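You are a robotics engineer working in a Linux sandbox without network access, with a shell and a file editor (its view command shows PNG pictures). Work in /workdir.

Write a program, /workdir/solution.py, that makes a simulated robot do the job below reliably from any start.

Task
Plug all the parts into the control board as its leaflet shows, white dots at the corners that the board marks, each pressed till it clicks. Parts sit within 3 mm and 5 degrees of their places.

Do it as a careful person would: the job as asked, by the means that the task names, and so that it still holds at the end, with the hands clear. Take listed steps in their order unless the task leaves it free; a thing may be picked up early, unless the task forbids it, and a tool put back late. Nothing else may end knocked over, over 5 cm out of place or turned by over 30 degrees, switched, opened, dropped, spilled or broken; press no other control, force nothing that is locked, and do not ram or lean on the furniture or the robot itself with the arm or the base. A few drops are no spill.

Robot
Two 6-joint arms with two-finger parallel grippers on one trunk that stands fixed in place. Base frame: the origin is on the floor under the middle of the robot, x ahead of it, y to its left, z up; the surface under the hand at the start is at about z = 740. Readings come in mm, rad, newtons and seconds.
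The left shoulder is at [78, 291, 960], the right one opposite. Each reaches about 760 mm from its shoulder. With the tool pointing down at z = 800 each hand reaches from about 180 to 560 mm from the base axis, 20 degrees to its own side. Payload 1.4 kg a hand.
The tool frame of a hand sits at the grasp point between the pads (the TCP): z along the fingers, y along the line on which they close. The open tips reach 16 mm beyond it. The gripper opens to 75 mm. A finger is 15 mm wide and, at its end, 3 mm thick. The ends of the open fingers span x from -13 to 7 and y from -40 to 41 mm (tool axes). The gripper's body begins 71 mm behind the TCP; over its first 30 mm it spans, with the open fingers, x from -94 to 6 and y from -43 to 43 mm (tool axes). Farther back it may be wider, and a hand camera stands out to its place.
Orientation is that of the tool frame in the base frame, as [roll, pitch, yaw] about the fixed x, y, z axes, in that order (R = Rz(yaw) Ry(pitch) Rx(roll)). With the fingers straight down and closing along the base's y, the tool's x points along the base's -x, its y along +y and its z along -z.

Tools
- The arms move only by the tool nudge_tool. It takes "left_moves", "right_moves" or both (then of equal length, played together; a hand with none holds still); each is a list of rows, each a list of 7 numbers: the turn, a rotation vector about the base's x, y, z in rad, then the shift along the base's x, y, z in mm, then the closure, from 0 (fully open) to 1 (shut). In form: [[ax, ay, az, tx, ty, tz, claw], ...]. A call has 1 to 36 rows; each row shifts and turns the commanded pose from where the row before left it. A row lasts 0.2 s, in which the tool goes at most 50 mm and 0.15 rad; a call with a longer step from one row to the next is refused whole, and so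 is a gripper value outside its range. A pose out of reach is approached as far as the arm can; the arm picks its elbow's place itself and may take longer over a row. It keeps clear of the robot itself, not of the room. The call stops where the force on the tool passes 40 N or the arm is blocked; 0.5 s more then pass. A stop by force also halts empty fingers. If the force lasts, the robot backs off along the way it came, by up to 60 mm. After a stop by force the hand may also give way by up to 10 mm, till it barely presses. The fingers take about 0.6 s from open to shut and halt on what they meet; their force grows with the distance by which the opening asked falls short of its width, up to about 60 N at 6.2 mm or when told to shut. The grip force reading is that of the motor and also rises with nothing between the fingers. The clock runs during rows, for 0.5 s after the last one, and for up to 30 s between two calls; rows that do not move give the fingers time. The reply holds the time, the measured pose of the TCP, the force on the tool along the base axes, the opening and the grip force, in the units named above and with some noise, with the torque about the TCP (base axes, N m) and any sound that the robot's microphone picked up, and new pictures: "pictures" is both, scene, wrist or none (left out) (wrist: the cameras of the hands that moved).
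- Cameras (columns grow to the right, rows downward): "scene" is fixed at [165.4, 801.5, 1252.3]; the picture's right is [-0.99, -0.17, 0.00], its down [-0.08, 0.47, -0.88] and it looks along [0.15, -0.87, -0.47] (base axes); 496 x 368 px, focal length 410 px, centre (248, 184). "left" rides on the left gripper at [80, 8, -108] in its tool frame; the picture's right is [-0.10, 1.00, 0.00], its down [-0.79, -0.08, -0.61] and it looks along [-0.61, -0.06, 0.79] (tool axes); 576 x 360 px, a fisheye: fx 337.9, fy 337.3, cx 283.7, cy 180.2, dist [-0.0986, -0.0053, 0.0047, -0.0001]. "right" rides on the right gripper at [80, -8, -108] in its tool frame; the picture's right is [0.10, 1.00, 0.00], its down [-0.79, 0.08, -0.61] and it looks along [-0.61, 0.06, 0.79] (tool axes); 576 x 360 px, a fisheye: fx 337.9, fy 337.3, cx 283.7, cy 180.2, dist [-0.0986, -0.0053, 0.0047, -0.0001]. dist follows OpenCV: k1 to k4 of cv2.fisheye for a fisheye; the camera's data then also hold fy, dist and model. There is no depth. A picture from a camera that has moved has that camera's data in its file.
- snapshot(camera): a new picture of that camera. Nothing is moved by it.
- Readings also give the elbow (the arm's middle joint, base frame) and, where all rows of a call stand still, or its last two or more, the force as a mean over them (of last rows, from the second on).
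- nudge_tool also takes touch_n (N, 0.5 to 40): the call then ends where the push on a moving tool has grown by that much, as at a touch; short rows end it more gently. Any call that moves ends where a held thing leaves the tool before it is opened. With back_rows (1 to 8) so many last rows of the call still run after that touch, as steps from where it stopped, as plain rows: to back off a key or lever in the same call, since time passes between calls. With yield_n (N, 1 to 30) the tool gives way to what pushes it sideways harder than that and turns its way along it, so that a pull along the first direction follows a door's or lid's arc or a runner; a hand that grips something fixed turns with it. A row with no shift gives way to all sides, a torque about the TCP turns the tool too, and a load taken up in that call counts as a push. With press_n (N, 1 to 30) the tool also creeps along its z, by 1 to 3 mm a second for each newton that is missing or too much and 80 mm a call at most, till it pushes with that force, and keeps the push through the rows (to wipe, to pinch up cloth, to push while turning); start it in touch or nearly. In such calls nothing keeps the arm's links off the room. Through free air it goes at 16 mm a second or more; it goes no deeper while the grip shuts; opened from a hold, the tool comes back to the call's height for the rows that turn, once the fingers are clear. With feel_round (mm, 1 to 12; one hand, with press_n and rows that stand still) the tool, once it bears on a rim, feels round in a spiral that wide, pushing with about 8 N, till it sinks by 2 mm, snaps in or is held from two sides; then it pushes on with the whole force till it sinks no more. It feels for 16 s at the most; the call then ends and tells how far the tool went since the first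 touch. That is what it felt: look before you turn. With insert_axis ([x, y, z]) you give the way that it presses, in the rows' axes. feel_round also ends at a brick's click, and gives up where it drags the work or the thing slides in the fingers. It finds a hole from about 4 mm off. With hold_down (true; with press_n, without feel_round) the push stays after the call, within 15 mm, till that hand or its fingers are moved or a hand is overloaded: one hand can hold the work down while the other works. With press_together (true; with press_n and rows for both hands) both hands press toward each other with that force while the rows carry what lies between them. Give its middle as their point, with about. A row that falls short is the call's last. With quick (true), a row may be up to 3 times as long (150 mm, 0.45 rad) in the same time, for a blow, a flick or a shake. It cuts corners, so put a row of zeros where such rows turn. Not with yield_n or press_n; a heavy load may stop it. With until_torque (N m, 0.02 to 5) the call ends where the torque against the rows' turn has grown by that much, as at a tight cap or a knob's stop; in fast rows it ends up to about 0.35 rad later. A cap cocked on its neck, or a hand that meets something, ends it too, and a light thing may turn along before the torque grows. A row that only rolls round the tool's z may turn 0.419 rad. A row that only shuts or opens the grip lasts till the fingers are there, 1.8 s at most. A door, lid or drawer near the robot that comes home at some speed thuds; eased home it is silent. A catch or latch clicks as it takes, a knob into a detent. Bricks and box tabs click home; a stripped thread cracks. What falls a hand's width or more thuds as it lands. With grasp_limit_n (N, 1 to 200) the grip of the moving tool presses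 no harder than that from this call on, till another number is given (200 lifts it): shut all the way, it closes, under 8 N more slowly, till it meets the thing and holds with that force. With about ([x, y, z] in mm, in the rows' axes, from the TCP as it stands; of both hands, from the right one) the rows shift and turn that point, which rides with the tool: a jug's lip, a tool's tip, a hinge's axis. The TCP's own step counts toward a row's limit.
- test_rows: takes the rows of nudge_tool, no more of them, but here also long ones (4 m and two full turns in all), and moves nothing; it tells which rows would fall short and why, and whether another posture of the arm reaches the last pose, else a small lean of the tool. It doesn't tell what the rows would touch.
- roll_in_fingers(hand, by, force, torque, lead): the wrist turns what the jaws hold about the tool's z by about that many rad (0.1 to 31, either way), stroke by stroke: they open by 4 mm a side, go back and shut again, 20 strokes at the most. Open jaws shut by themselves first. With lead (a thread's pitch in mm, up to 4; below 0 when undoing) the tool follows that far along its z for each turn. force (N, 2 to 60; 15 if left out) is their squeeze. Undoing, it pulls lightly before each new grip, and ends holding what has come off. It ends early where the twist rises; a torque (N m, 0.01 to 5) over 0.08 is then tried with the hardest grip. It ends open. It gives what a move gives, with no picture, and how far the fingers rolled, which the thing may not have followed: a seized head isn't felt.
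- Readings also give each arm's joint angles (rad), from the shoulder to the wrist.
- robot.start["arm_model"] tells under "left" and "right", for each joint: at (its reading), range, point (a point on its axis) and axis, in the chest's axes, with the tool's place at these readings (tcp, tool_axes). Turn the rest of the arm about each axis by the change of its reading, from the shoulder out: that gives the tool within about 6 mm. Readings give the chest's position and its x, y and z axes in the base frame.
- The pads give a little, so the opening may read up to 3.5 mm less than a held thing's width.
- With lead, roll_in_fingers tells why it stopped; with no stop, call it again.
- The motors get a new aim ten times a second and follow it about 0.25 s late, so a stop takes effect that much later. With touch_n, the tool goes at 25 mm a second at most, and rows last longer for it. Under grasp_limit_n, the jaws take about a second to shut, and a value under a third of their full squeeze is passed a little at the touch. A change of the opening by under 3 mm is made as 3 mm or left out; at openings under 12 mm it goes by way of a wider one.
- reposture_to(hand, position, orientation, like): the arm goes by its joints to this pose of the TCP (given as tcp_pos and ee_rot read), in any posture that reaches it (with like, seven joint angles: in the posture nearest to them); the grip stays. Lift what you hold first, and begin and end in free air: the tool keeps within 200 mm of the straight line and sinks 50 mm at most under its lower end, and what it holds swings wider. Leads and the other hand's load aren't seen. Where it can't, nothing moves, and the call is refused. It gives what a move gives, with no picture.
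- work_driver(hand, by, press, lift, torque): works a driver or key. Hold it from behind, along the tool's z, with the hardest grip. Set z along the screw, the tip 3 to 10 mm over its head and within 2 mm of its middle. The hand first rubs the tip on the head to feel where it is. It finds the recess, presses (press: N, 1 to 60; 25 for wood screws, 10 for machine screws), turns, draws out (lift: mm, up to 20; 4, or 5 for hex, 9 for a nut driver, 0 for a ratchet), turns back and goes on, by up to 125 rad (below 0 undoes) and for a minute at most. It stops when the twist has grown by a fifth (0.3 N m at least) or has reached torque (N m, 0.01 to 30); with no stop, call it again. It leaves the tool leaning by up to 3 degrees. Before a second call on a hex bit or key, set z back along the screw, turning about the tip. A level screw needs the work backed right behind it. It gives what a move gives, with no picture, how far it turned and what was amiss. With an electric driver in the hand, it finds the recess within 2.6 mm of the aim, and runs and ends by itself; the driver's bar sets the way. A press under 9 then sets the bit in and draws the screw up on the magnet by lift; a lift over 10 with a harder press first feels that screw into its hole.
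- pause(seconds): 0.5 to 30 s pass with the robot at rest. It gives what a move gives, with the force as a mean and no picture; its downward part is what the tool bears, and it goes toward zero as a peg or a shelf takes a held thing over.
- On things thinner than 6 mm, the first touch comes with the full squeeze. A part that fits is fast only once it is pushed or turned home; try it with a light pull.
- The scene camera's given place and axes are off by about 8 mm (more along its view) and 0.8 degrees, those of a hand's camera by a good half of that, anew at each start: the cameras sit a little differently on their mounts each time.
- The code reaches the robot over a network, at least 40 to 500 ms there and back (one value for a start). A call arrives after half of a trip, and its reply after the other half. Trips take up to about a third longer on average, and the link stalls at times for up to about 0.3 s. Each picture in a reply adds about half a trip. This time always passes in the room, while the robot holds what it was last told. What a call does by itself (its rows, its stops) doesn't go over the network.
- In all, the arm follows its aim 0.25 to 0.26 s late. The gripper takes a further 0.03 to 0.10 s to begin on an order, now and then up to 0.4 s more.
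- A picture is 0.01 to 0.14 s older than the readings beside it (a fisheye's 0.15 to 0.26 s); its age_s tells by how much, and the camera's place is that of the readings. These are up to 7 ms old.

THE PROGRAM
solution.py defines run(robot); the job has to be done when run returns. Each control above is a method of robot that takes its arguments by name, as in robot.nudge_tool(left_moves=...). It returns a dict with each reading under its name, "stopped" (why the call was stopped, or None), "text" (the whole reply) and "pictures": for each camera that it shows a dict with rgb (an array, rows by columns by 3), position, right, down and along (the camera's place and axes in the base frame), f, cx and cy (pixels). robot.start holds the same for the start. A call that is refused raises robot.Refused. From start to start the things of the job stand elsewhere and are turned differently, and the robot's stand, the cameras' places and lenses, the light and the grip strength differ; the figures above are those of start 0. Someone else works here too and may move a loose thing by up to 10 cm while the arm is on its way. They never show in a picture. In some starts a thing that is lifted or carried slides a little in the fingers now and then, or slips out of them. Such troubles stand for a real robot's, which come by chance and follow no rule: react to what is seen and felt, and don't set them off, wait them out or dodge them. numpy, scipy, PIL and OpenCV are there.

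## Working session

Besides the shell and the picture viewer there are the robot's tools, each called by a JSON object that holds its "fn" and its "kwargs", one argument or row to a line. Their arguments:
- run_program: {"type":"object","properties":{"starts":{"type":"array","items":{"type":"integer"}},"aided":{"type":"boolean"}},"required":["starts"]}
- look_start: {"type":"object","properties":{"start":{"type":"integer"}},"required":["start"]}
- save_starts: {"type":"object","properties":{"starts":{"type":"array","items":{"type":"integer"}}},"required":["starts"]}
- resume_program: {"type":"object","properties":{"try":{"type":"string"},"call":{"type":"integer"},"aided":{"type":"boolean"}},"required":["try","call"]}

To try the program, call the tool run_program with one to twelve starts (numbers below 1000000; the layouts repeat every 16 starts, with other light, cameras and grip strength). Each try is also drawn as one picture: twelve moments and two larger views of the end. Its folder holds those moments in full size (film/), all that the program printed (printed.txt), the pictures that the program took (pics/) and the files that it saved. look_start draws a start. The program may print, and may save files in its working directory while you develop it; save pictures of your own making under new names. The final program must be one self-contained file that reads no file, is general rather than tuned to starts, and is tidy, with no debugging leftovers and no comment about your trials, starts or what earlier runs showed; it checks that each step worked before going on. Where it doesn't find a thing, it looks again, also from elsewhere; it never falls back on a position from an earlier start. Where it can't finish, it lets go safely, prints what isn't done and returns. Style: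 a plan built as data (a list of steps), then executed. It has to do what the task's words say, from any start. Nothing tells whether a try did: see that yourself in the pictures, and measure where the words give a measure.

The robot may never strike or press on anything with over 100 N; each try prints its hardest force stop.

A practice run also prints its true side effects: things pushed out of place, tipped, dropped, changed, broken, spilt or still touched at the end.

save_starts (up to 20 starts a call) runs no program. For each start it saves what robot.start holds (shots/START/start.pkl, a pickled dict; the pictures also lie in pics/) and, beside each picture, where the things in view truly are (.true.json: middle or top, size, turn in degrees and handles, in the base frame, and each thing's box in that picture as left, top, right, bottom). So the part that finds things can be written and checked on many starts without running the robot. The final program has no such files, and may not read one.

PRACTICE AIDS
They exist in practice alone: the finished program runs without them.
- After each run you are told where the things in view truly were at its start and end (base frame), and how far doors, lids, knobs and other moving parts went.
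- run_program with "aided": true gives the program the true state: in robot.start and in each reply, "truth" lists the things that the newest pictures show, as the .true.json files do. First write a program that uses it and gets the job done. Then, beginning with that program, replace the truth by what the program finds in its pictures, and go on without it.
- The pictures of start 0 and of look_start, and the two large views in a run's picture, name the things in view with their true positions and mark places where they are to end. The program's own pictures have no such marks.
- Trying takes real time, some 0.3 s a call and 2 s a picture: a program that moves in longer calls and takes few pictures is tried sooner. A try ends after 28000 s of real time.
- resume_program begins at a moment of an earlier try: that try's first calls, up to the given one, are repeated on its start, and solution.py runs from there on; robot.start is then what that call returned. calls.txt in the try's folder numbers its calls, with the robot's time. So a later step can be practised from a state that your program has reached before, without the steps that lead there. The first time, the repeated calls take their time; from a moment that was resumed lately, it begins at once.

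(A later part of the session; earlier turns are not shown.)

```bash
cd /workdir; for r in runs/045_*; do echo == $r $(grep "^heard" $r/replies.txt | sort | uniq -c); grep -E "TROUBLE|STOPPED|SEARCH|CLIPPED|ASTRAY|ROOM|RAKE|gone|PROD|STRAY|HEARD|CRASH" $r/trace.txt | cut -c1-100 | grep -v blocked; done; cut -c1-250 synth1.log | grep -v OK | tail; wc -l synth1.log
```

```text
== runs/045_start102 15 heard: snap 1 heard: thud
21 126s c68 RAKE orange terminal right [178.09 -243.95 1.39] [-18.79 6.84 -0.00] -1.78 [4.54 64.99 7
41 216s c91 RAKE red fuse right [128.46 -21.40 4.45] [-34.47 -28.93 -0.00] -3.69 [25.63 69.45 58.71 
48 247s c99 RAKE red fuse right [95.44 -44.11 4.45] [-0.00 -60.00 -0.00] -0.14 [14.93 75.53 44.17 31
89 394s c145 TROUBLE the fingers did not grip the part as planned
450 1385s c331 HEARD thud
451 1386s c331 TROUBLE the fingers did not grip the part as planned
458 1404s c337 TROUBLE the fingers did not grip the part as planned
465 1422s c342 TROUBLE the fingers did not grip the part as planned
471 1442s c344 TROUBLE the fingers did not grip the part as planned
480 1465s c348 TROUBLE the fingers did not grip the part as planned
487 1487s c352 TROUBLE the fingers did not grip the part as planned
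496 1514s c356 TROUBLE the fingers did not grip the part as planned
== runs/045_start106 15 heard: snap
21 123s c61 RAKE green terminal right [138.24 -268.82 7.55] [-60.00 -0.00 -0.00] -5.99 [0.26 69.99 5
28 155s c67 RAKE receiver right [127.09 3.83 10.14] [-30.64 -25.71 -0.00] -3.25 [20.39 73.92 50.12 1
36 193s c73 RAKE driver left [112.84 119.81 8.50] [-34.64 20.00 -0.00] -3.69 [-24.77 75.82 52.40 1.8
44 229s c81 RAKE regulator right [130.82 75.53 9.50] [-34.47 -6.08 -0.00] -1.60 [24.73 81.66 38.04 1
52 261s c89 RAKE regulator right [101.87 61.20 9.50] [-7.66 -6.43 -0.00] -0.41 [27.01 73.01 52.27 10
59 289s c97 RAKE regulator right [93.24 57.04 9.50] [-0.00 -35.00 -0.00] 0.67 [23.16 72.50 48.33 20.
66 316s c104 RAKE regulator right [98.98 16.69 9.50] [-9.85 1.74 -0.00] 0.74 [23.86 70.37 53.26 17.4
73 342s c112 RAKE regulator right [97.22 16.17 9.50] [-9.85 1.74 -0.00] 1.00 [24.29 69.84 54.41 16.7
80 367s c119 ROOM receiver
486 1565s c367 TROUBLE the part did not click home
489 1578s c371 PROD green terminal right [10 40] 1.60
== runs/045_start92 15 heard: snap
== runs/045_start93 15 heard: snap
174 719s c273 TROUBLE the fingers did not get round the part
== runs/045_start94 15 heard: snap
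109 481s c221 TROUBLE the part is no longer there
208 902s c404 NOROOM 36
224 925s c406 NOROOM 36
227 930s c406 TROUBLE the part did not click home
229 936s c409 PROD driver right [-90 0] 0.00
323 1212s c471 TROUBLE the fingers did not grip the part as planned
441 1600s c553 TROUBLE the fingers did not get round the part
== runs/045_start95 15 heard: snap
21 synth1.log
```

```bash
cd /workdir; cat tr.py; grep -n "red fuse" runs/045_start93/trace.txt | cut -c1-200 | head -30
```

```text
import sys,re
run,a,b=sys.argv[1],int(sys.argv[2]),int(sys.argv[3]); pat=sys.argv[4] if len(sys.argv)>4 else '.'
import glob
for l in open(glob.glob(f'runs/{run}*/trace.txt')[0]):
    m=re.match(r'(\d+) (\d+)s c\d+ (.*)',l)
    if m and a<=int(m[1])<=b and re.search(pat,m[3]) and not m[3].startswith(('travel','CHECKP')): print(m[1],re.sub(r'(\d\.\d)\d',r'\1',m[3]) if not m[3].startswith(('grip','hover','insp','held','look')) else m[3][:150])
62:20 96s c51 found red fuse [0.68 [-147.49 124.11 4.03] [-1.00 -0.01 0.03]]
907:410 1590s c538 inspect red fuse 0.63 0.90 [0.47 1.59] True
908:410 1590s c556 PLAN red fuse right False 15.33 y -5.01 -5.00 0 [14.31 0.00 17.78] [-147.31 124.01 4.45]
938:423 1659s c571 inspect red fuse 0.63 0.89 [0.85 0.58] True
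939:423 1659s c578 PLAN red fuse left False 11.56 z -34.99 55.00 0 [12.25 10.41 15.02] [-141.31 209.07 4.44]
963:434 1712s c587 inspect red fuse 0.52 0.78 [2.02 0.11] True
964:434 1712s c587 PLAN red fuse right True 1.76 x -35.00 55.00 0 [0.00 6.84 25.31] [-140.98 -238.00 14.50]
996:454 1758s c592 DONE plug the red fuse into 50 A
1249:566 2198s c760 sits red fuse [333.00 230.00 340.00 113.00 229.00]
```

```bash
cd /workdir; python3 tr.py 045_start102 440 520 | cut -c1-220
```

```text
440 after [-0.8 0.5 -0.3 0.5 -1.5 1.0]
442 miss l True 0 [-0.0 -0.2 -0.1 -0.3 0.0 -0.0] [0.0 -5.4 -0.7 6.2 -0.0 0.0]
442 DONE plug the red fuse into 50 A
443 miss l False 2 [-0.8 -0.5 -0.5 0.2 0.3 -0.4] [69.0 -91.7 38.9 31.8 -36.2 27.3]
444 miss r False 3 [-0.0 0.1 -0.3 0.4 -0.1 0.0] [36.4 72.9 -20.1 17.4 9.1 -66.4]
444 look right 0.88 [2.90 0.48] [0.47 -1.24 1.74]
444 inspect orange fuse 0.48 0.80 [4.33 15.17] True
444 PLAN orange fuse right False 8.7 z 5.0 5.0 0 [14.4 -1.2 15.0] [-197.5 -240.6 -3.5]
445 miss r False 3 [0.0 0.1 -0.2 0.2 0.0 -0.2] [-9.1 3.4 -1.7 -4.4 -5.0 72.7]
445 look right 0.69 [6.03 0.93] [0.44 -1.69 -0.90]
445 hover 0.36 0.70 [-0.01 0.00 -1.93 2.25 -1.97 0.03]
446 miss r False 2 [0.2 -0.4 0.2 -0.0 -0.0 0.3] [-1.0 5.7 1.1 -5.8 0.1 1.8]
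446 down [0.9 0.8 -2.5]
447 miss r False 2 [0.0 0.2 -0.0 0.1 -0.1 -0.0] [-0.1 0.5 0.0 -0.5 0.0 -0.3]
447 down [1.5 -0.3 0.6]
448 miss r False 2 [-0.0 0.0 0.1 -0.1 0.0 -0.0] [0.0 -0.2 0.0 0.0 0.0 0.0]
448 down [1.3 -0.3 0.4]
449 miss r False 2 [0.0 0.0 -0.0 0.1 -0.0 0.0] [0.0 -0.2 0.0 0.0 0.0 0.0]
449 down [0.4 -0.1 -0.7]
450 HEARD thud
450 closed 18.4 30.0
451 TROUBLE the fingers did not grip the part as planned
452 miss r True 0 [0.0 -0.2 0.2 -0.3 0.0 -0.0] [-0.0 -6.0 -2.1 8.1 0.0 -0.0]
453 miss r False 3 [-0.2 -0.0 -0.2 0.0 -0.1 -0.1] [0.6 2.5 -4.5 1.8 0.4 -3.9]
453 look right 0.68 [4.50 0.96] [0.52 -2.20 -2.50]
453 inspect orange fuse 0.30 0.80 [6.56 1.26] True
453 PLAN orange fuse right False 8.9 z 4.9 5.0 0 [-14.4 1.2 15.0] [-194.3 -249.1 -3.5]
454 miss r False 3 [0.1 -0.0 -0.4 0.3 -0.1 -0.0] [-1.5 -1.9 3.8 -0.7 0.3 1.3]
454 look right 0.74 [2.12 0.23] [0.44 -2.86 -3.15]
454 hover 0.35 0.78 [0.00 0.01 0.52 0.15 -0.49 -0.01]
455 miss r False 2 [0.0 -0.0 0.2 -0.0 -0.1 0.0] [-0.2 5.8 2.7 -8.4 0.0 -0.0]
455 down [1.3 -0.1 -1.8]
456 miss r False 2 [-0.0 0.0 -0.0 0.1 -0.0 -0.0] [0.0 0.3 0.0 -0.5 0.0 0.0]
456 down [0.6 -0.0 -0.2]
457 closed 18.4 30.0
458 TROUBLE the fingers did not grip the part as planned
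459 miss r True 0 [0.0 0.1 0.0 -0.2 -0.0 0.0] [-0.0 -6.1 -2.0 8.0 -0.0 -0.0]
460 miss r False 3 [-0.2 -0.1 -0.0 -0.0 -0.0 0.0] [0.6 1.7 -4.1 1.9 0.2 -2.2]
460 look right 0.70 [4.99 1.34] [0.49 -2.77 -4.33]
460 inspect orange fuse 0.29 0.78 [5.30 0.44] True
460 PLAN orange fuse right False 9.4 z -15.0 -15.0 0 [-14.3 -2.3 15.0] [-194.4 -254.9 -3.5]
461 miss r False 3 [0.0 0.0 0.2 -0.0 -0.1 0.1] [-2.8 15.9 -18.7 24.2 2.7 -0.6]
461 look right 0.74 [5.40 2.55] [0.79 -3.30 -3.69]
461 hover 0.32 0.75 [0.00 0.00 -0.30 0.02 -0.35 -0.01]
462 miss r False 2 [0.0 -0.1 0.0 0.1 -0.0 -0.0] [-0.7 6.5 -0.6 -4.8 0.4 -0.3]
462 down [1.8 -0.0 -2.1]
463 miss r False 2 [0.0 -0.1 -0.1 0.0 -0.0 0.0] [0.0 0.3 0.0 -0.6 0.0 0.0]
463 down [-0.5 0.3 -0.9]
464 closed 18.0 30.0
465 TROUBLE the fingers did not grip the part as planned
466 miss r True 0 [0.0 0.1 -0.1 -0.1 -0.0 -0.0] [-0.0 -5.0 -1.0 6.0 -0.0 -0.0]
467 miss r False 3 [-0.2 -0.0 -0.5 0.0 -0.0 0.1] [11.7 -25.9 31.7 -22.0 2.5 -101.3]
467 look right 0.82 [2.34 0.77] [0.41 -1.78 -0.96]
467 inspect orange fuse 0.30 0.77 [6.28 2.60] True
467 PLAN orange fuse right False 9.3 z -15.0 -15.0 0 [14.3 2.3 15.0] [-197.2 -260.8 -3.5]
468 miss r False 3 [0.1 -0.0 0.2 -0.1 0.0 -0.1] [-12.6 23.1 -26.3 16.4 -2.5 102.5]
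468 look right 0.74 [7.88 2.40] [0.62 -2.64 -0.51]
468 hover 0.33 0.70 [-0.00 0.01 0.32 1.37 -0.12 0.01]
469 miss r False 2 [0.0 0.3 -0.3 0.3 -0.0 -0.1] [-0.5 6.2 -2.1 -1.0 -0.2 0.0]
469 down [1.2 -0.4 -1.0]
470 closed 18.0 30.0
471 TROUBLE the fingers did not grip the part as planned
472 miss r True 0 [0.1 0.2 -0.2 0.0 0.0 0.0] [-0.0 -5.0 -1.1 6.1 -0.0 -0.0]
473 miss r False 3 [0.1 0.1 -0.7 0.0 -0.0 0.3] [-5.8 -20.6 24.9 -23.0 -6.3 58.7]
473 look right 0.79 [3.28 0.36] [0.62 -2.68 -0.57]
473 inspect orange fuse 0.28 0.86 [5.12 0.26] True
473 PLAN orange fuse right False 10.8 z 4.9 5.0 0 [14.4 -1.2 15.0] [-197.4 -265.8 -3.5]
474 miss r False 3 [-0.0 0.0 -0.1 0.1 -0.1 -0.1] [6.3 1.1 0.8 -5.5 3.3 -57.8]
474 look right 0.72 [6.93 1.03] [0.65 -3.35 -1.58]
474 hover 0.32 0.78 [-0.00 0.01 0.52 0.95 -0.14 0.01]
475 miss r False 2 [0.1 -0.2 -0.0 0.0 -0.2 0.0] [0.1 5.5 1.6 -6.1 0.6 -0.5]
475 down [0.0 -0.0 -2.2]
476 miss r False 2 [-0.0 0.3 -0.0 0.1 0.1 -0.1] [0.0 0.5 0.0 -0.4 0.0 0.0]
476 down [1.8 -0.1 0.8]
477 miss r False 2 [-0.1 0.2 -0.0 0.0 -0.0 -0.0] [0.0 -0.3 0.0 0.0 0.0 0.0]
477 down [1.9 -0.8 0.7]
478 miss r False 2 [-0.1 0.1 0.0 -0.0 0.0 -0.1] [0.0 -0.3 0.0 0.0 0.0 0.4]
478 down [0.9 -1.1 -0.4]
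479 closed 18.4 30.0
480 TROUBLE the fingers did not grip the part as planned
481 miss r True 0 [0.0 -0.1 0.1 -0.4 -0.0 0.0] [-0.0 -6.1 -2.1 8.1 -0.0 -0.0]
482 miss r False 3 [0.0 0.1 -0.1 -0.0 0.1 0.0] [-8.5 -6.3 8.0 3.8 -3.9 96.0]
482 look right 0.80 [3.22 0.40] [0.65 -3.32 -1.55]
482 inspect orange fuse 0.32 0.90 [4.31 0.56] True
482 PLAN orange fuse right False 10.9 z 5.0 5.0 0 [-14.4 1.2 15.0] [-197.5 -270.1 -3.5]
483 miss r False 3 [0.2 -0.1 0.3 -0.1 -0.3 0.5] [7.1 6.8 -7.1 -5.9 3.6 -96.8]
483 look right 0.74 [7.53 1.25] [0.76 -3.84 -2.89]
483 hover 0.31 0.76 [0.00 0.01 0.63 1.93 -0.32 0.01]
484 miss r False 2 [-0.0 0.0 -0.4 0.3 0.0 -0.2] [0.0 5.7 0.6 -4.9 0.9 -1.1]
484 down [-0.9 -0.3 -2.1]
485 miss r False 2 [-0.1 0.0 0.0 0.0 -0.0 -0.0] [0.0 0.3 0.0 0.0 0.0 0.3]
485 down [1.2 -1.4 -0.5]
486 closed 18.4 30.0
487 TROUBLE the fingers did not grip the part as planned
488 miss r True 0 [-0.0 0.4 -0.4 -0.2 -0.0 -0.1] [-0.0 -6.1 -2.0 8.1 -0.0 -0.0]
489 miss r False 3 [-0.1 0.1 -0.2 0.0 0.1 -0.2] [10.7 -8.1 9.7 2.6 4.8 -104.7]
489 look right 0.83 [1.89 0.78] [0.51 -1.96 -1.05]
489 inspect orange fuse 0.24 0.76 [6.67 0.97] True
489 PLAN orange fuse right False 11.5 z -15.0 -15.0 0 [14.3 2.3 15.0] [-197.9 -276.7 -3.5]
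490 miss r False 3 [0.1 -0.0 0.2 -0.1 0.1 0.2] [-12.5 24.6 -28.6 17.5 -3.2 103.4]
490 look right 0.74 [6.65 1.93] [0.61 -2.80 0.72]
490 hover 0.34 0.74 [-0.00 0.01 0.94 1.61 -0.14 0.01]
491 miss r False 2 [0.0 -0.1 -0.1 0.3 0.0 -0.0] [-0.1 5.9 -1.6 -1.8 -0.5 -0.2]
491 down [1.1 0.6 -2.1]
492 miss r False 2 [0.1 0.3 -0.1 0.4 0.0 0.3] [0.0 0.3 0.0 -0.4 0.0 -0.5]
492 down [2.2 1.2 1.0]
493 miss r False 2 [0.1 0.0 0.1 -0.1 -0.0 0.0] [-0.3 -0.2 0.0 -0.3 0.0 0.0]
493 down [1.0 0.5 1.3]
494 miss r False 2 [-0.0 0.2 -0.0 0.0 0.2 0.0] [0.0 -0.2 0.0 0.0 -0.2 0.0]
494 down [0.8 0.5 0.9]
495 closed 18.4 30.0
496 TROUBLE the fingers did not grip the part as planned
497 miss r True 0 [-0.0 -0.1 -0.3 -0.1 0.1 0.0] [-0.0 -5.0 -1.1 6.1 -0.0 -0.0]
498 miss r False 3 [0.1 -0.0 -1.1 0.2 -0.1 -0.0] [-2.0 -16.5 19.9 -23.2 -3.5 22.5]
498 look right 0.78 [2.19 0.90] [0.81 -4.41 0.43]
498 inspect orange fuse 0.28 0.83 [3.42 0.42] True
498 PLAN orange fuse right False 12.7 z -15.0 -15.0 0 [-14.3 -2.3 15.0] [-195.5 -280.1 -3.5]
499 miss r False 3 [-0.1 -0.0 0.6 -1.0 -0.1 0.1] [1.1 16.5 -17.7 21.6 3.7 -23.2]
499 look right 0.76 [3.57 1.42] [1.03 -4.26 0.63]
499 hover 0.36 0.80 [-0.00 0.01 0.13 0.12 -0.22 -0.02]
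500 miss r False 2 [-0.2 0.0 -0.2 0.4 -0.0 -0.0] [0.4 5.5 0.0 -4.3 0.3 -0.6]
500 down [0.7 -1.2 -1.3]
501 miss r False 2 [-0.2 -0.0 0.0 -0.0 0.0 0.0] [0.2 0.0 0.0 0.0 0.0 0.0]
501 down [0.8 -1.1 -1.6]
502 miss r False 2 [0.2 -0.2 -0.0 -0.2 -0.1 0.1] [0.2 0.3 0.0 -0.3 0.0 0.0]
502 down [-1.3 1.0 -0.9]
503 miss r False 2 [0.0 0.0 0.0 -0.0 0.0 -0.0] [-0.2 0.3 0.0 0.0 0.0 0.0]
503 down [0.1 1.2 1.4]
504 closed 28.8 30.0
504 look right 0.73 [3.80 1.76] [1.09 -4.61 0.66]
504 held True 0.75 0.76 [0.02 0.44 0.20 -0.17 -0.25 -0.06]
505 miss r True 0 [0.0 0.3 -0.3 0.1 -0.0 -0.0] [-0.0 -5.1 -1.0 6.1 -0.0 -0.0]
505 lifted 35.0 35.3 -1.1
506 miss r False 3 [0.3 0.2 -0.4 -0.1 -0.0 0.1] [50.2 22.8 -44.6 14.0 -12.0 -58.4]
506 look right 0.81 [1.98 0.50] [-0.01 -2.57 0.82]
506 grip 0 [0.82 0.83 0.84 0.85] [362.00 355.00 345.00 338.00 362.00] 0.00 [-0.30 -0.20 0.20 -0.10 -0.10 -0.10]
507 miss r True 2 [0.0 -0.0 -1.1 1.8 -0.4 0.2] [0.3 1.7 3.0 -6.0 -0.9 0.1]
507 put [-1.1 -0.0 0.3 0.4 -1.4 4.0]
509 miss r True 0 [-0.0 0.0 -0.2 0.1 -0.0 0.0] [-0.0 -3.3 -1.8 5.1 -0.0 -0.0]
510 miss r False 2 [0.7 -0.6 0.0 0.2 -0.5 0.0] [-69.8 -115.7 89.6 -54.1 8.2 58.1]
511 miss l False 3 [-0.6 0.8 0.0 -0.4 0.5 -0.2] [-63.1 81.5 -12.5 -49.0 -9.0 8.3]
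511 look left 0.74 [2.85 0.28] [0.67 -3.36 0.75]
511 inspect orange fuse 0.43 0.79 [3.42 0.32] True
511 PLAN orange fuse left True 3.7 y -40.0 50.0 0 [-13.4 0.0 26.2] [-131.1 1.1 4.4]
512 miss l False 3 [0.2 -0.5 -0.1 0.7 0.1 0.0] [-20.2 17.9 -33.6 55.8 43.8 99.8]
512 look left 0.82 [1.96 0.14] [0.33 -1.19 1.49]
512 hover 0.26 0.82 [-0.02 -0.02 -0.43 0.99 -2.09 -0.08]
513 miss l False 2 [0.2 -0.4 -0.1 -0.0 -0.1 0.3] [-0.4 6.9 -0.4 -6.8 0.0 0.5]
513 down [3.0 1.6 -1.3]
514 miss l False 2 [-0.0 0.0 -0.0 0.4 0.6 -0.2] [0.0 0.0 0.0 0.6 -0.7 -0.3]
514 down [2.2 -1.6 -1.1]
515 miss l False 2 [0.0 -0.1 0.1 -0.4 0.0 0.1] [0.0 0.0 0.0 -0.3 -0.7 0.0]
515 down [0.8 -0.0 -0.6]
516 closed 28.1 29.0
516 look left 0.87 [1.07 0.20] [0.47 -1.16 1.25]
516 held True 0.74 0.72 [-0.21 0.32 -0.60 0.12 0.31 -0.03]
517 miss l True 0 [0.0 0.1 -0.3 0.0 0.1 0.0] [0.0 -5.4 -0.0 5.3 -0.0 0.0]
517 lifted 35.0 34.6 -1.0
518 miss l False 3 [0.1 -0.0 0.2 0.0 -1.1 0.3] [21.3 -11.9 11.5 -31.7 -7.1 -135.6]
518 look left 0.80 [0.56 0.09] [0.41 -0.69 0.93]
518 grip 0 [0.82 0.83 0.79 0.81] [367.00 361.00 354.00 358.00 367.00] 0.00 [-0.30 -0.50 0.10 0.10 0.00 0.00]
518 boardfit 0.7
519 miss l False 2 [0.0 -0.3 0.0 -0.2 -0.1 0.0] [0.3 1.9 -0.1 -1.5 0.8 -0.2]
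520 miss l False 2 [0.0 -0.4 0.0 -0.1 -0.3 0.1] [0.0 0.4 0.0 0.0 0.2 0.0]
```

```bash
cd /workdir; cat show.py | head -50; ls runs/045_start102 runs/045_start102/keep | head -40; sed -n 1,400p src/j_move.py | wc -l; wc -l src/*.py
```

```text
"""show.py run n1 n2 ... [-w half] [-k part] : crops of kept pictures, plain and with overlay"""
from dev import *
import argparse
ap=argparse.ArgumentParser(); ap.add_argument('run'); ap.add_argument('n',nargs='+'); ap.add_argument('-w',type=int,default=70); ap.add_argument('-k',type=int,default=None); ap.add_argument('-c',type=int,default=0); ap.add_argument('-s',type=float,default=1); ap.add_argument('-p',action='store_true'); ap.add_argument('-o',action='store_true')
SH={k:Shape(v) for k,v in PART_SOLIDS.items()}
def loadkeep(run,n):
    f=sorted(glob.glob(f'/workdir/runs/{run}/keep/{int(n.split("_")[0]):04d}_{n.split("_")[1] if "_" in n else "*"}.pkl'))[-1]; d=pickle.load(open(f,'rb')); d['p']['rgb']=cv2.imdecode(d['p']['rgb'],1); d['lens']=Lens(d['p']); d['cam']=d['tool']@d['mount']; return d
def bodies_of(d): return [(BENCH,np.eye(4)),(BOARD,d.get('board',np.eye(4)))]+[(SH[k],d['tool']@g if g is not None else f) for k,f,g,_ in d['parts'] if f is not None]
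if __name__=='__main__':
    a=ap.parse_args(); A=[];B=[]
    for n in a.n:
        d=loadkeep(a.run,n); bod=bodies_of(d); rgb=d['p']['rgb']
        if a.w:
            held=[d['tool']@g@shift(z=10) for k,f,g,_ in d['parts'] if g is not None]
            c=held[0][:3,3] if held else (d['parts'][a.k][1]@shift(z=10))[:3,3] if a.k is not None else d['tool'][:3,3]
            u=np.clip(d['lens'].project(carry(inverse(d['cam']),c)).astype(int),a.w,[576-a.w,360-a.w]); w=(u[0]-a.w,u[1]-a.w,u[0]+a.w,u[1]+a.w)
        else: w=(0,0,576,360)
        o=overlay(d['lens'],rgb,d['cam'],bod+finger_bodies(d['tool'],d['gap']),w)[::-1,::-1]
        A.append(cv2.resize(rgb[w[1]:w[3],w[0]:w[2],::-1],None,fx=2,fy=2,interpolation=cv2.INTER_CUBIC)[::-1,::-1]); B.append(o)
    ims=A if a.p else B if a.o else A+B
    mont.mont([np.ascontiguousarray(i) for i in ims],a.c or len(a.n),a.s,'v/a.png',a.n*2)
runs/045_start102:
calls.pkl
calls.txt
ck
film
film.png
keep
pics
printed.txt
replies.txt
solution.py
trace.txt

runs/045_start102/keep:
0021_inspect.pkl
0022_rake.pkl
0027_inspect.pkl
0029_inspect.pkl
0030_hover.pkl
0033_held.pkl
0035_grip.pkl
0041_inspect.pkl
0042_rake.pkl
0047_inspect.pkl
0048_inspect.pkl
0049_rake.pkl
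0054_inspect.pkl
0055_inspect.pkl
0056_hover.pkl
0061_held.pkl
0063_grip.pkl
0067_inspect.pkl
0068_hover.pkl
0070_held.pkl
0072_grip.pkl
0085_inspect.pkl
0086_hover.pkl
0088_missed.pkl
0092_inspect.pkl
0093_inspect.pkl
400
    67 src/a_head.py
    37 src/b_shapes.py
   111 src/c_model.py
   109 src/d_render.py
   179 src/e_compare.py
   397 src/e_find.py
    65 src/f_kin.py
   385 src/g_hand.py
   349 src/h_plan.py
   309 src/i_work.py
   432 src/j_move.py
    47 src/k_run.py
     4 src/z_dev.py
  2491 total
```

```bash
cd /workdir; cat src/i_work.py
```

```text
# ---------------------------------------------------------------- getting about and looking

ATTITUDES = np.array([(yaw, pitch) for yaw in range(-130, 131, 10) for pitch in range(-30, 51, 5)])
ATTITUDE_POSES = np.array([attitude(*angles) for angles in ATTITUDES])
SURVEY = [(0, 40, -40), (130, 90, 0), (110, 290, 0), (-10, 230, -70), (-130, 310, -60), (-140, 100, -90)]


class Trouble(Exception):
    """Something did not go as planned."""
    def __init__(self, text): trace("TROUBLE", text); super().__init__(text)  # dev


class Stuck(Trouble):
    """A part did not come up with the hand."""


class Part:
    """A part, its pose on the bench (None while it is lost) and, while it is held, its pose in the hand."""

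    def __init__(self, kind):
        self.kind, self.frame, self.grip, self.seat = kind, None, None, None
        self.flops, self.stood, self.searches, self.strokes, self.prods = [], [], 0, 0, 0

    def centre(self):
        return self.kind.centre(self.frame)


class Workshop:
    """What is known about the bench, and the ways to get about it and to learn more."""

    def __init__(self, robot):
        self.hands = [Hand(robot, side) for side in SIDE]
        self.hands[0].other, self.hands[1].other = self.hands[::-1]
        kinds = {name: Kind(name) for name in PART_SOLIDS}
        self.parts = [Part(kinds[name]) for name, _ in LEAFLET]
        self.place, self.board, self.terrain = USUAL_BENCH, np.eye(4), None
        self.decoys, self.random = [], np.random.default_rng(0)

    def loose(self):
        return [part for part in self.parts if part.frame is not None and part.grip is None and part.seat is None]

    def seated(self):
        return [part for part in self.parts if part.seat is not None]

    def fixtures(self, without=None):
        return [(BENCH, np.eye(4)), (BOARD, self.board)] + [
            (part.kind.shape, self.board @ part.seat) for part in self.seated() if part is not without]

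    def bodies(self, without=None):
        return self.fixtures(without) + [(part.kind.shape, part.frame) for part in self.loose() if part is not without]

    def obstacles(self, without=None):
        return self.bodies(without) + [(CLUTTER, np.eye(4)), (TRUNK, shift(*-self.place)),
                                       (leaflet([part.centre() for part in self.loose()]), np.eye(4))]

    def nearest_hand(self, place):
        return min(self.hands, key=lambda hand: distance_out(hand, place))

    def map_terrain(self):
        self.terrain = Terrain(self.obstacles())

    def travel(self, hand, joints, clearance=22, **options):
        """Goes straight up, over whatever is in the way and straight down to the joint readings."""
        for other in self.hands:
            if other is not hand and not other.parked:
                self.park(other)
        hand.parked = False
        count, stretched = int(np.abs(joints - hand.joints).max() / 0.1) + 2, joints[2] < STRETCHED
        steps = np.linspace(hand.joints, joints, count)
        tools = np.array([hand.calibration.tool(step, hand.heading) for step in steps])
        load = carry(hand.load.grip, hand.load.kind.corners) if hand.load else np.zeros((1, 3))
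        sway = np.interp(steps[:, 2] - STRETCHED, (-0.1, 0.15), (35, 0))
        lacks = np.maximum(clearance + sway - self.terrain.headroom(tools, hand.gap, load), 0)
        lifts = (lacks - 14 * np.maximum(np.abs(np.subtract.outer(range(count), range(count))) - 1, 0)).max(1)
        path = [shift(z=lift) @ tool for lift, tool in zip(lifts, tools)]
        descent = [lifts[-1]] * 12 + [*np.arange(lifts[-1], 0, -8)] if stretched else np.arange(lifts[-1] - 20, 0, -20)
        path += [shift(z=lift) @ tools[-1] for lift in descent]
        trace("travel", hand.side, count, lifts.max())  # dev
        if not hand.follow([hand.within_reach(tool) for tool in path] + [joints], **options):
            raise Trouble(f"the {hand.side} arm was stopped on its way")
        distance, angle = apart(hand.tool(), tools[-1])
        if distance > 50 or angle > 7:
            trace("ASTRAY", (hand.joints - joints) / DEG)  # dev
            hand.lose_track()
            raise Trouble(f"the {hand.side} arm did not get where it was sent")

    def park(self, hand, **options):
        sign = SIDE[hand.side]
        joints = joints_for(hand.side, shift(300, 400 * sign, 1030) @ attitude(25 * sign, 70))
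        if self.terrain:
            self.travel(hand, joints, **options)
        else:
            hand.follow(np.linspace(hand.joints, joints, 4)[1:], **options)
        hand.parked = True

    def watch(self, hand, place, distances, clearance, liking):
        """Takes a picture of the place, clear of the fingers. liking rates the ways it can be seen."""
        cameras = np.tile(ATTITUDE_POSES @ hand.mount, (len(distances), 1, 1))
        rays = cameras[:, :3, :3] @ (0, -np.sin(0.27), np.cos(0.27))
        lengths = np.repeat(distances, len(ATTITUDES))
        cameras[:, :3, 3] = place - rays * lengths[:, None]
        tools = cameras @ inverse(hand.mount)
        costs = joint_cost(hand, tools) + (lengths - lengths.min()) / 40 + np.abs(np.arccos(-rays[:, 2]) / DEG - 27) / 15
        costs -= liking(rays, np.tile(ATTITUDES[:, 0], len(distances)), tools)
        usable = np.flatnonzero(costs < np.inf)
        usable = usable[self.terrain.headroom(tools[usable], WIDEST, np.zeros((1, 3))) > clearance]
        if not len(usable):
            return False
        hand.closure *= bool(hand.load)
        self.travel(hand, hand.readings(tools[usable[costs[usable].argmin()]]), clearance, rest=3, pictures="wrist")
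        return True

    def look(self, hand, search=0):
        """Finds the poses of the camera and the board from the newest picture, and learns from them if they fit."""
        scenery, guess, bodies = hand.shots()[1], hand.tool() @ hand.mount, self.bodies()
        if search:
            fix = search_camera(scenery, guess, bodies, search)
        else:
            fix = locate_camera(scenery, guess, bodies, (1, 3), (0.25, 0.5, 0.5, 1, 1))
            if fix.agreement < 0.55:
                fix = max(fix, locate_camera(scenery, guess, bodies, (2, 8), (0.25,) * 4 + (0.5, 0.5, 0.5, 1, 1)),
                          key=lambda fix: fix.agreement)
        trace("look", hand.side, fix.agreement, apart(guess @ inverse(hand.mount), fix.camera @ inverse(hand.mount)), (twist_between(np.eye(4), fix.board) / np.repeat([DEG, 1], 3))[SLIDE])  # dev
        if fix.agreement < 0.45:
            return False
        coupling = np.linalg.solve(fix.information[6:, 6:], fix.information[6:, :6])
        hand.calibration.learn(hand.joints, hand.heading, hand.mount, fix.camera,
                               fix.information[:6, :6] - fix.information[:6, 6:] @ coupling)
        self.board = slid(fix.board, -coupling @ twist_between(fix.camera, hand.tool() @ hand.mount))
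        return True

    def view(self, hand, without=None):
        self.look(hand)
        return hand.view(self.bodies(without))

    def board_fit(self, hand):
        """How well the edges in the newest picture bear out the board's pose, from 0 to 1."""
        shot, movers = hand.shots()[1], range(1, len(self.fixtures()))
        fit = pull(shot, hand.tool() @ hand.mount, self.bodies(), movers, np.zeros(3), shot.whole, 1)[2]
        trace("boardfit", fit)  # dev
        return fit

    def find_board(self, hand):
        """Looks down on the board from high up and finds it, wherever on the mat it stands now."""
        if not self.watch(hand, self.board[:3, 3], (330, 370), 60, lambda *ways: 0):
            return
        shot, camera, fits = hand.shots()[1], hand.tool() @ hand.mount, []
        for start in (self.board, search_board(shot, camera)):
            self.board = start
            for scale in (0.25, 0.25, 0.5, 0.5):
                self.board = locate_camera(shot, camera, self.bodies(), (0.3, 1), [scale] * 3).board
            fits.append((self.board_fit(hand), self.board))
        self.board = max(fits, key=lambda fit: fit[0])[1]
        trace("BOARD", [fit[0] for fit in fits], (twist_between(np.eye(4), self.board) / np.repeat([DEG, 1], 3))[SLIDE])  # dev
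        keep("board", hand, self)  # dev
        self.look(hand)
        self.map_terrain()

    def prepare(self):
        """Parks both hands and finds where their cameras sit, from pictures of the fingers."""
        for hand in sorted(self.hands, key=lambda hand: -abs(chain(hand.side, hand.joints)[-1][1, 3])):
            self.park(hand, rest=3, pictures="wrist")
            pictures = [(hand.picture(), hand.gap)]
            hand.open_to(38, 8, pictures="wrist")
            hand.mount, misfit = fit_mount(hand.side, hand.lens, pictures + [(hand.picture(), hand.gap)])
            trace("mount", hand.side, misfit)  # dev
            hand.closure = 0.0
            if misfit > 2:
                raise Trouble(f"the {hand.side} fingers do not show as they should")

    def find_bench(self, hand):
        sign, hand.parked = SIDE[hand.side], False
        for x, y, yaw, pitch in ((400, 120, -20, 8), (360, 60, -35, 15), (430, 180, -30, 0), (340, 120, -10, 20)):
            hand.calibration = Calibration(hand.side, self.place)
            joints = joints_for(hand.side, shift(x, y * sign, 990) @ attitude(yaw * sign, pitch))
            hand.follow(np.linspace(hand.joints, joints, 4)[1:], rest=3, pictures="wrist")
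            if self.look(hand, 160):
                self.place = hand.calibration.bench_place()
                self.map_terrain()
                return hand.view(self.fixtures())
        raise Trouble("the board is not to be seen")

    def scan(self, hand, targets, search=0):
        """Views from above of the targets, each a place and the yaw that the hand should have."""
        views = []
        for x, y, yaw in targets:
            if (self.watch(hand, (x, y, 0), (290, 330), 50, lambda rays, yaws, tools: -np.abs(yaws - yaw) / 50)
                    and (self.look(hand, 0 if views else search) or self.look(hand, 40))):
                views.append(hand.view(self.fixtures()))
        return views

    def survey(self):
        """Looks all over the bench with both hands."""
        views = []
        for hand in self.hands:
            sign, new = SIDE[hand.side], not hand.calibration.pictures
            views += [self.find_bench(hand)] if new else []
            views += self.scan(hand, [(x, y * sign, yaw * sign) for x, y, yaw in SURVEY], 40 * new)
            self.place = hand.calibration.bench_place()
            self.park(hand)
        self.take_stock(views)

    def take_stock(self, views):
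        """Forgets the loose parts that the views show to be gone, and looks in them for all that are lost."""
        for part in self.loose():
            matcher = Matcher(part.kind, views, part.centre())
            if matcher.best > 0.2 and matcher.improve(part.frame, (2, 2, 3, 2, 2, 1), 2, 35).quality < 0.12:
                trace("gone", part.kind.name, part.centre())  # dev
                part.frame = None
        lost = [part for part in self.parts if part.frame is None]
        taken = [part.centre() for part in self.loose()] + self.decoys
        for part, match in zip(lost, find_parts([part.kind for part in lost], views, self.fixtures(), taken)):
            part.frame = match and match.frame
            trace("found", part.kind.name, match and (match.quality, part.centre(), part.frame[2, :3]))  # dev
        self.map_terrain()

    def search(self, part):
        """Looks for a part round where it was last, the next time everywhere, and then for all loose parts afresh."""
        part.searches += 1
        last, part.frame = part.frame is not None and part.centre(), None
        trace("SEARCH", part.kind.name, part.searches)  # dev
        if part.searches % 3 == 1 and last is not False:
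            hand = self.nearest_hand(last)
            bearing = np.arctan2(*(last - hand.calibration.shoulder())[1::-1]) / DEG
            views = self.scan(hand, [(*last[:2], bearing + yaw) for yaw in (-70, 0, 70)])
            return self.take_stock(views) if views else None
        if part.searches % 3 == 2 and last is not False:
            self.decoys.append(last)
        elif part.searches % 3 == 0:
            self.decoys = []
            for other in self.loose():
                other.frame = None
        self.find_board(self.nearest_hand(self.board[:3, 3]))
        self.survey()

    def sits(self, part, view):
        """Tells whether a plugged part explains the view better in its socket than beside it or gone."""
        steps = np.array([shift(), shift(z=-50), shift(x=9), shift(x=-9), shift(y=9), shift(y=-9)])
        flaws = blemishes(part.kind, steps @ self.board @ part.seat, [view], self.bodies(part))
        trace("sits", part.kind.name, (flaws[1:] - flaws[0]).round())  # dev
        return flaws.argmin() == 0

    def strays(self):
        """The plugged parts that views from several sides fail to show in their sockets."""
        self.find_board(self.nearest_hand(self.board[:3, 3]))
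        places, shown = {part: part.kind.centre(self.board @ part.seat) for part in self.seated()}, set()
        for yaw in (0, 50, -50, 20):
            if not places:
                break
            middle = np.mean(list(places.values()), 0)
            for view in self.scan(self.nearest_hand(middle), [(*middle[:2], yaw)]):
                clear = {part for part, place in places.items() if view.worth(place) > 0.1}
                places = {part: place for part, place in places.items() if not (part in clear and self.sits(part, view))}
                shown |= clear
        return [part for part in places if part in shown]

    def measure(self, part, views, spread, leeway):
        """Refines a loose part's pose, which is known to so many degrees and mm, and rates it by the first view.

        A part that is flat within the leeway is taken to be so unless it plainly leans.
        """
        kind, bodies, frames, (angle, distance) = part.kind, self.bodies(part), [], spread
        matcher = Matcher(kind, views[:1] if views[0].worth(part.centre()) > 0.05 else views, part.centre())
        if not matcher.views:
            return 0.0, 0.0
        if laid_flat(kind, part.frame) is None:
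            part.frame = refine(kind, part.frame, views, bodies, doubt(angle, distance))
            frames.append(part.frame)
        flat, leaning = laid_flat(kind, part.frame, leeway), len(frames)
        if flat is not None:
            frames += [refine(kind, start, views, bodies, doubt((0.05, 0.05, angle), (distance, distance, 0.03)))
                       for start in (flat, matcher.improve(flat, (0, 0, angle, distance, distance, 0), 4).frame)]
        ratings = np.c_[matcher.rate(np.array(frames))[1], [agreement(kind, frame, views[0], bodies) for frame in frames]]
        best = (ratings.sum(1) - 0.1 * (np.arange(len(frames)) < leaning)).argmax()
        part.frame = frames[best]
        return ratings[best]

    def inspect(self, hand, part):
        """Looks closely at a loose part, if it can from where its dot shows, and again if it lies otherwise than thought.

        Gives the last view if the part is there.
        """
        def liking(rays, yaws, tools):
            return (np.interp(rays @ part.frame[:3, 2], (-0.4, -0.1), (1.5, 0)) * (len(part.kind.turns) == 1)
                    - 0.5 * np.abs(hand.calibration.true_joints(tools) - hand.joints).max(1)
                    + 0.4 * (len(part.flops) + part.searches) * rays @ self.random.normal(size=3))

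        self.map_terrain()
        kind, views = part.kind, []
        while len(views) < 3 and self.watch(hand, part.centre(), (170, 200, 240, 290), 22, liking):
            views, before = [self.view(hand, part), *views], part.frame
            matcher = Matcher(kind, views[:2], part.centre())
            if not matcher.views:
                break
            matches = [matcher.improve(before, (3, 3, 6, 2.5, 2.5, 0.5), 3)]
            if matches[0].quality < 0.3:
                matches = distinct(kind, matches + matcher.explore(matcher.glance(*part.centre()[:2])[1]))
            part.frame = settled(kind, matcher.decide(matches, self.bodies(part), before).frame, views[0].camera, before)
            colours, edges = self.measure(part, views[:2], (3, 1.5), 3)
            trace("inspect", kind.name, colours, edges, mismatch(kind, before, part.frame), laid_flat(kind, part.frame) is not None)  # dev
            keep("inspect", hand, self)  # dev
            if edges < 0.45 or colours < max(0.05, 0.72 - edges):
                part.frame = before
                break
            if mismatch(kind, before, part.frame)[1] < 25 or len(views) > 2:
                return views[0]
        return None
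```

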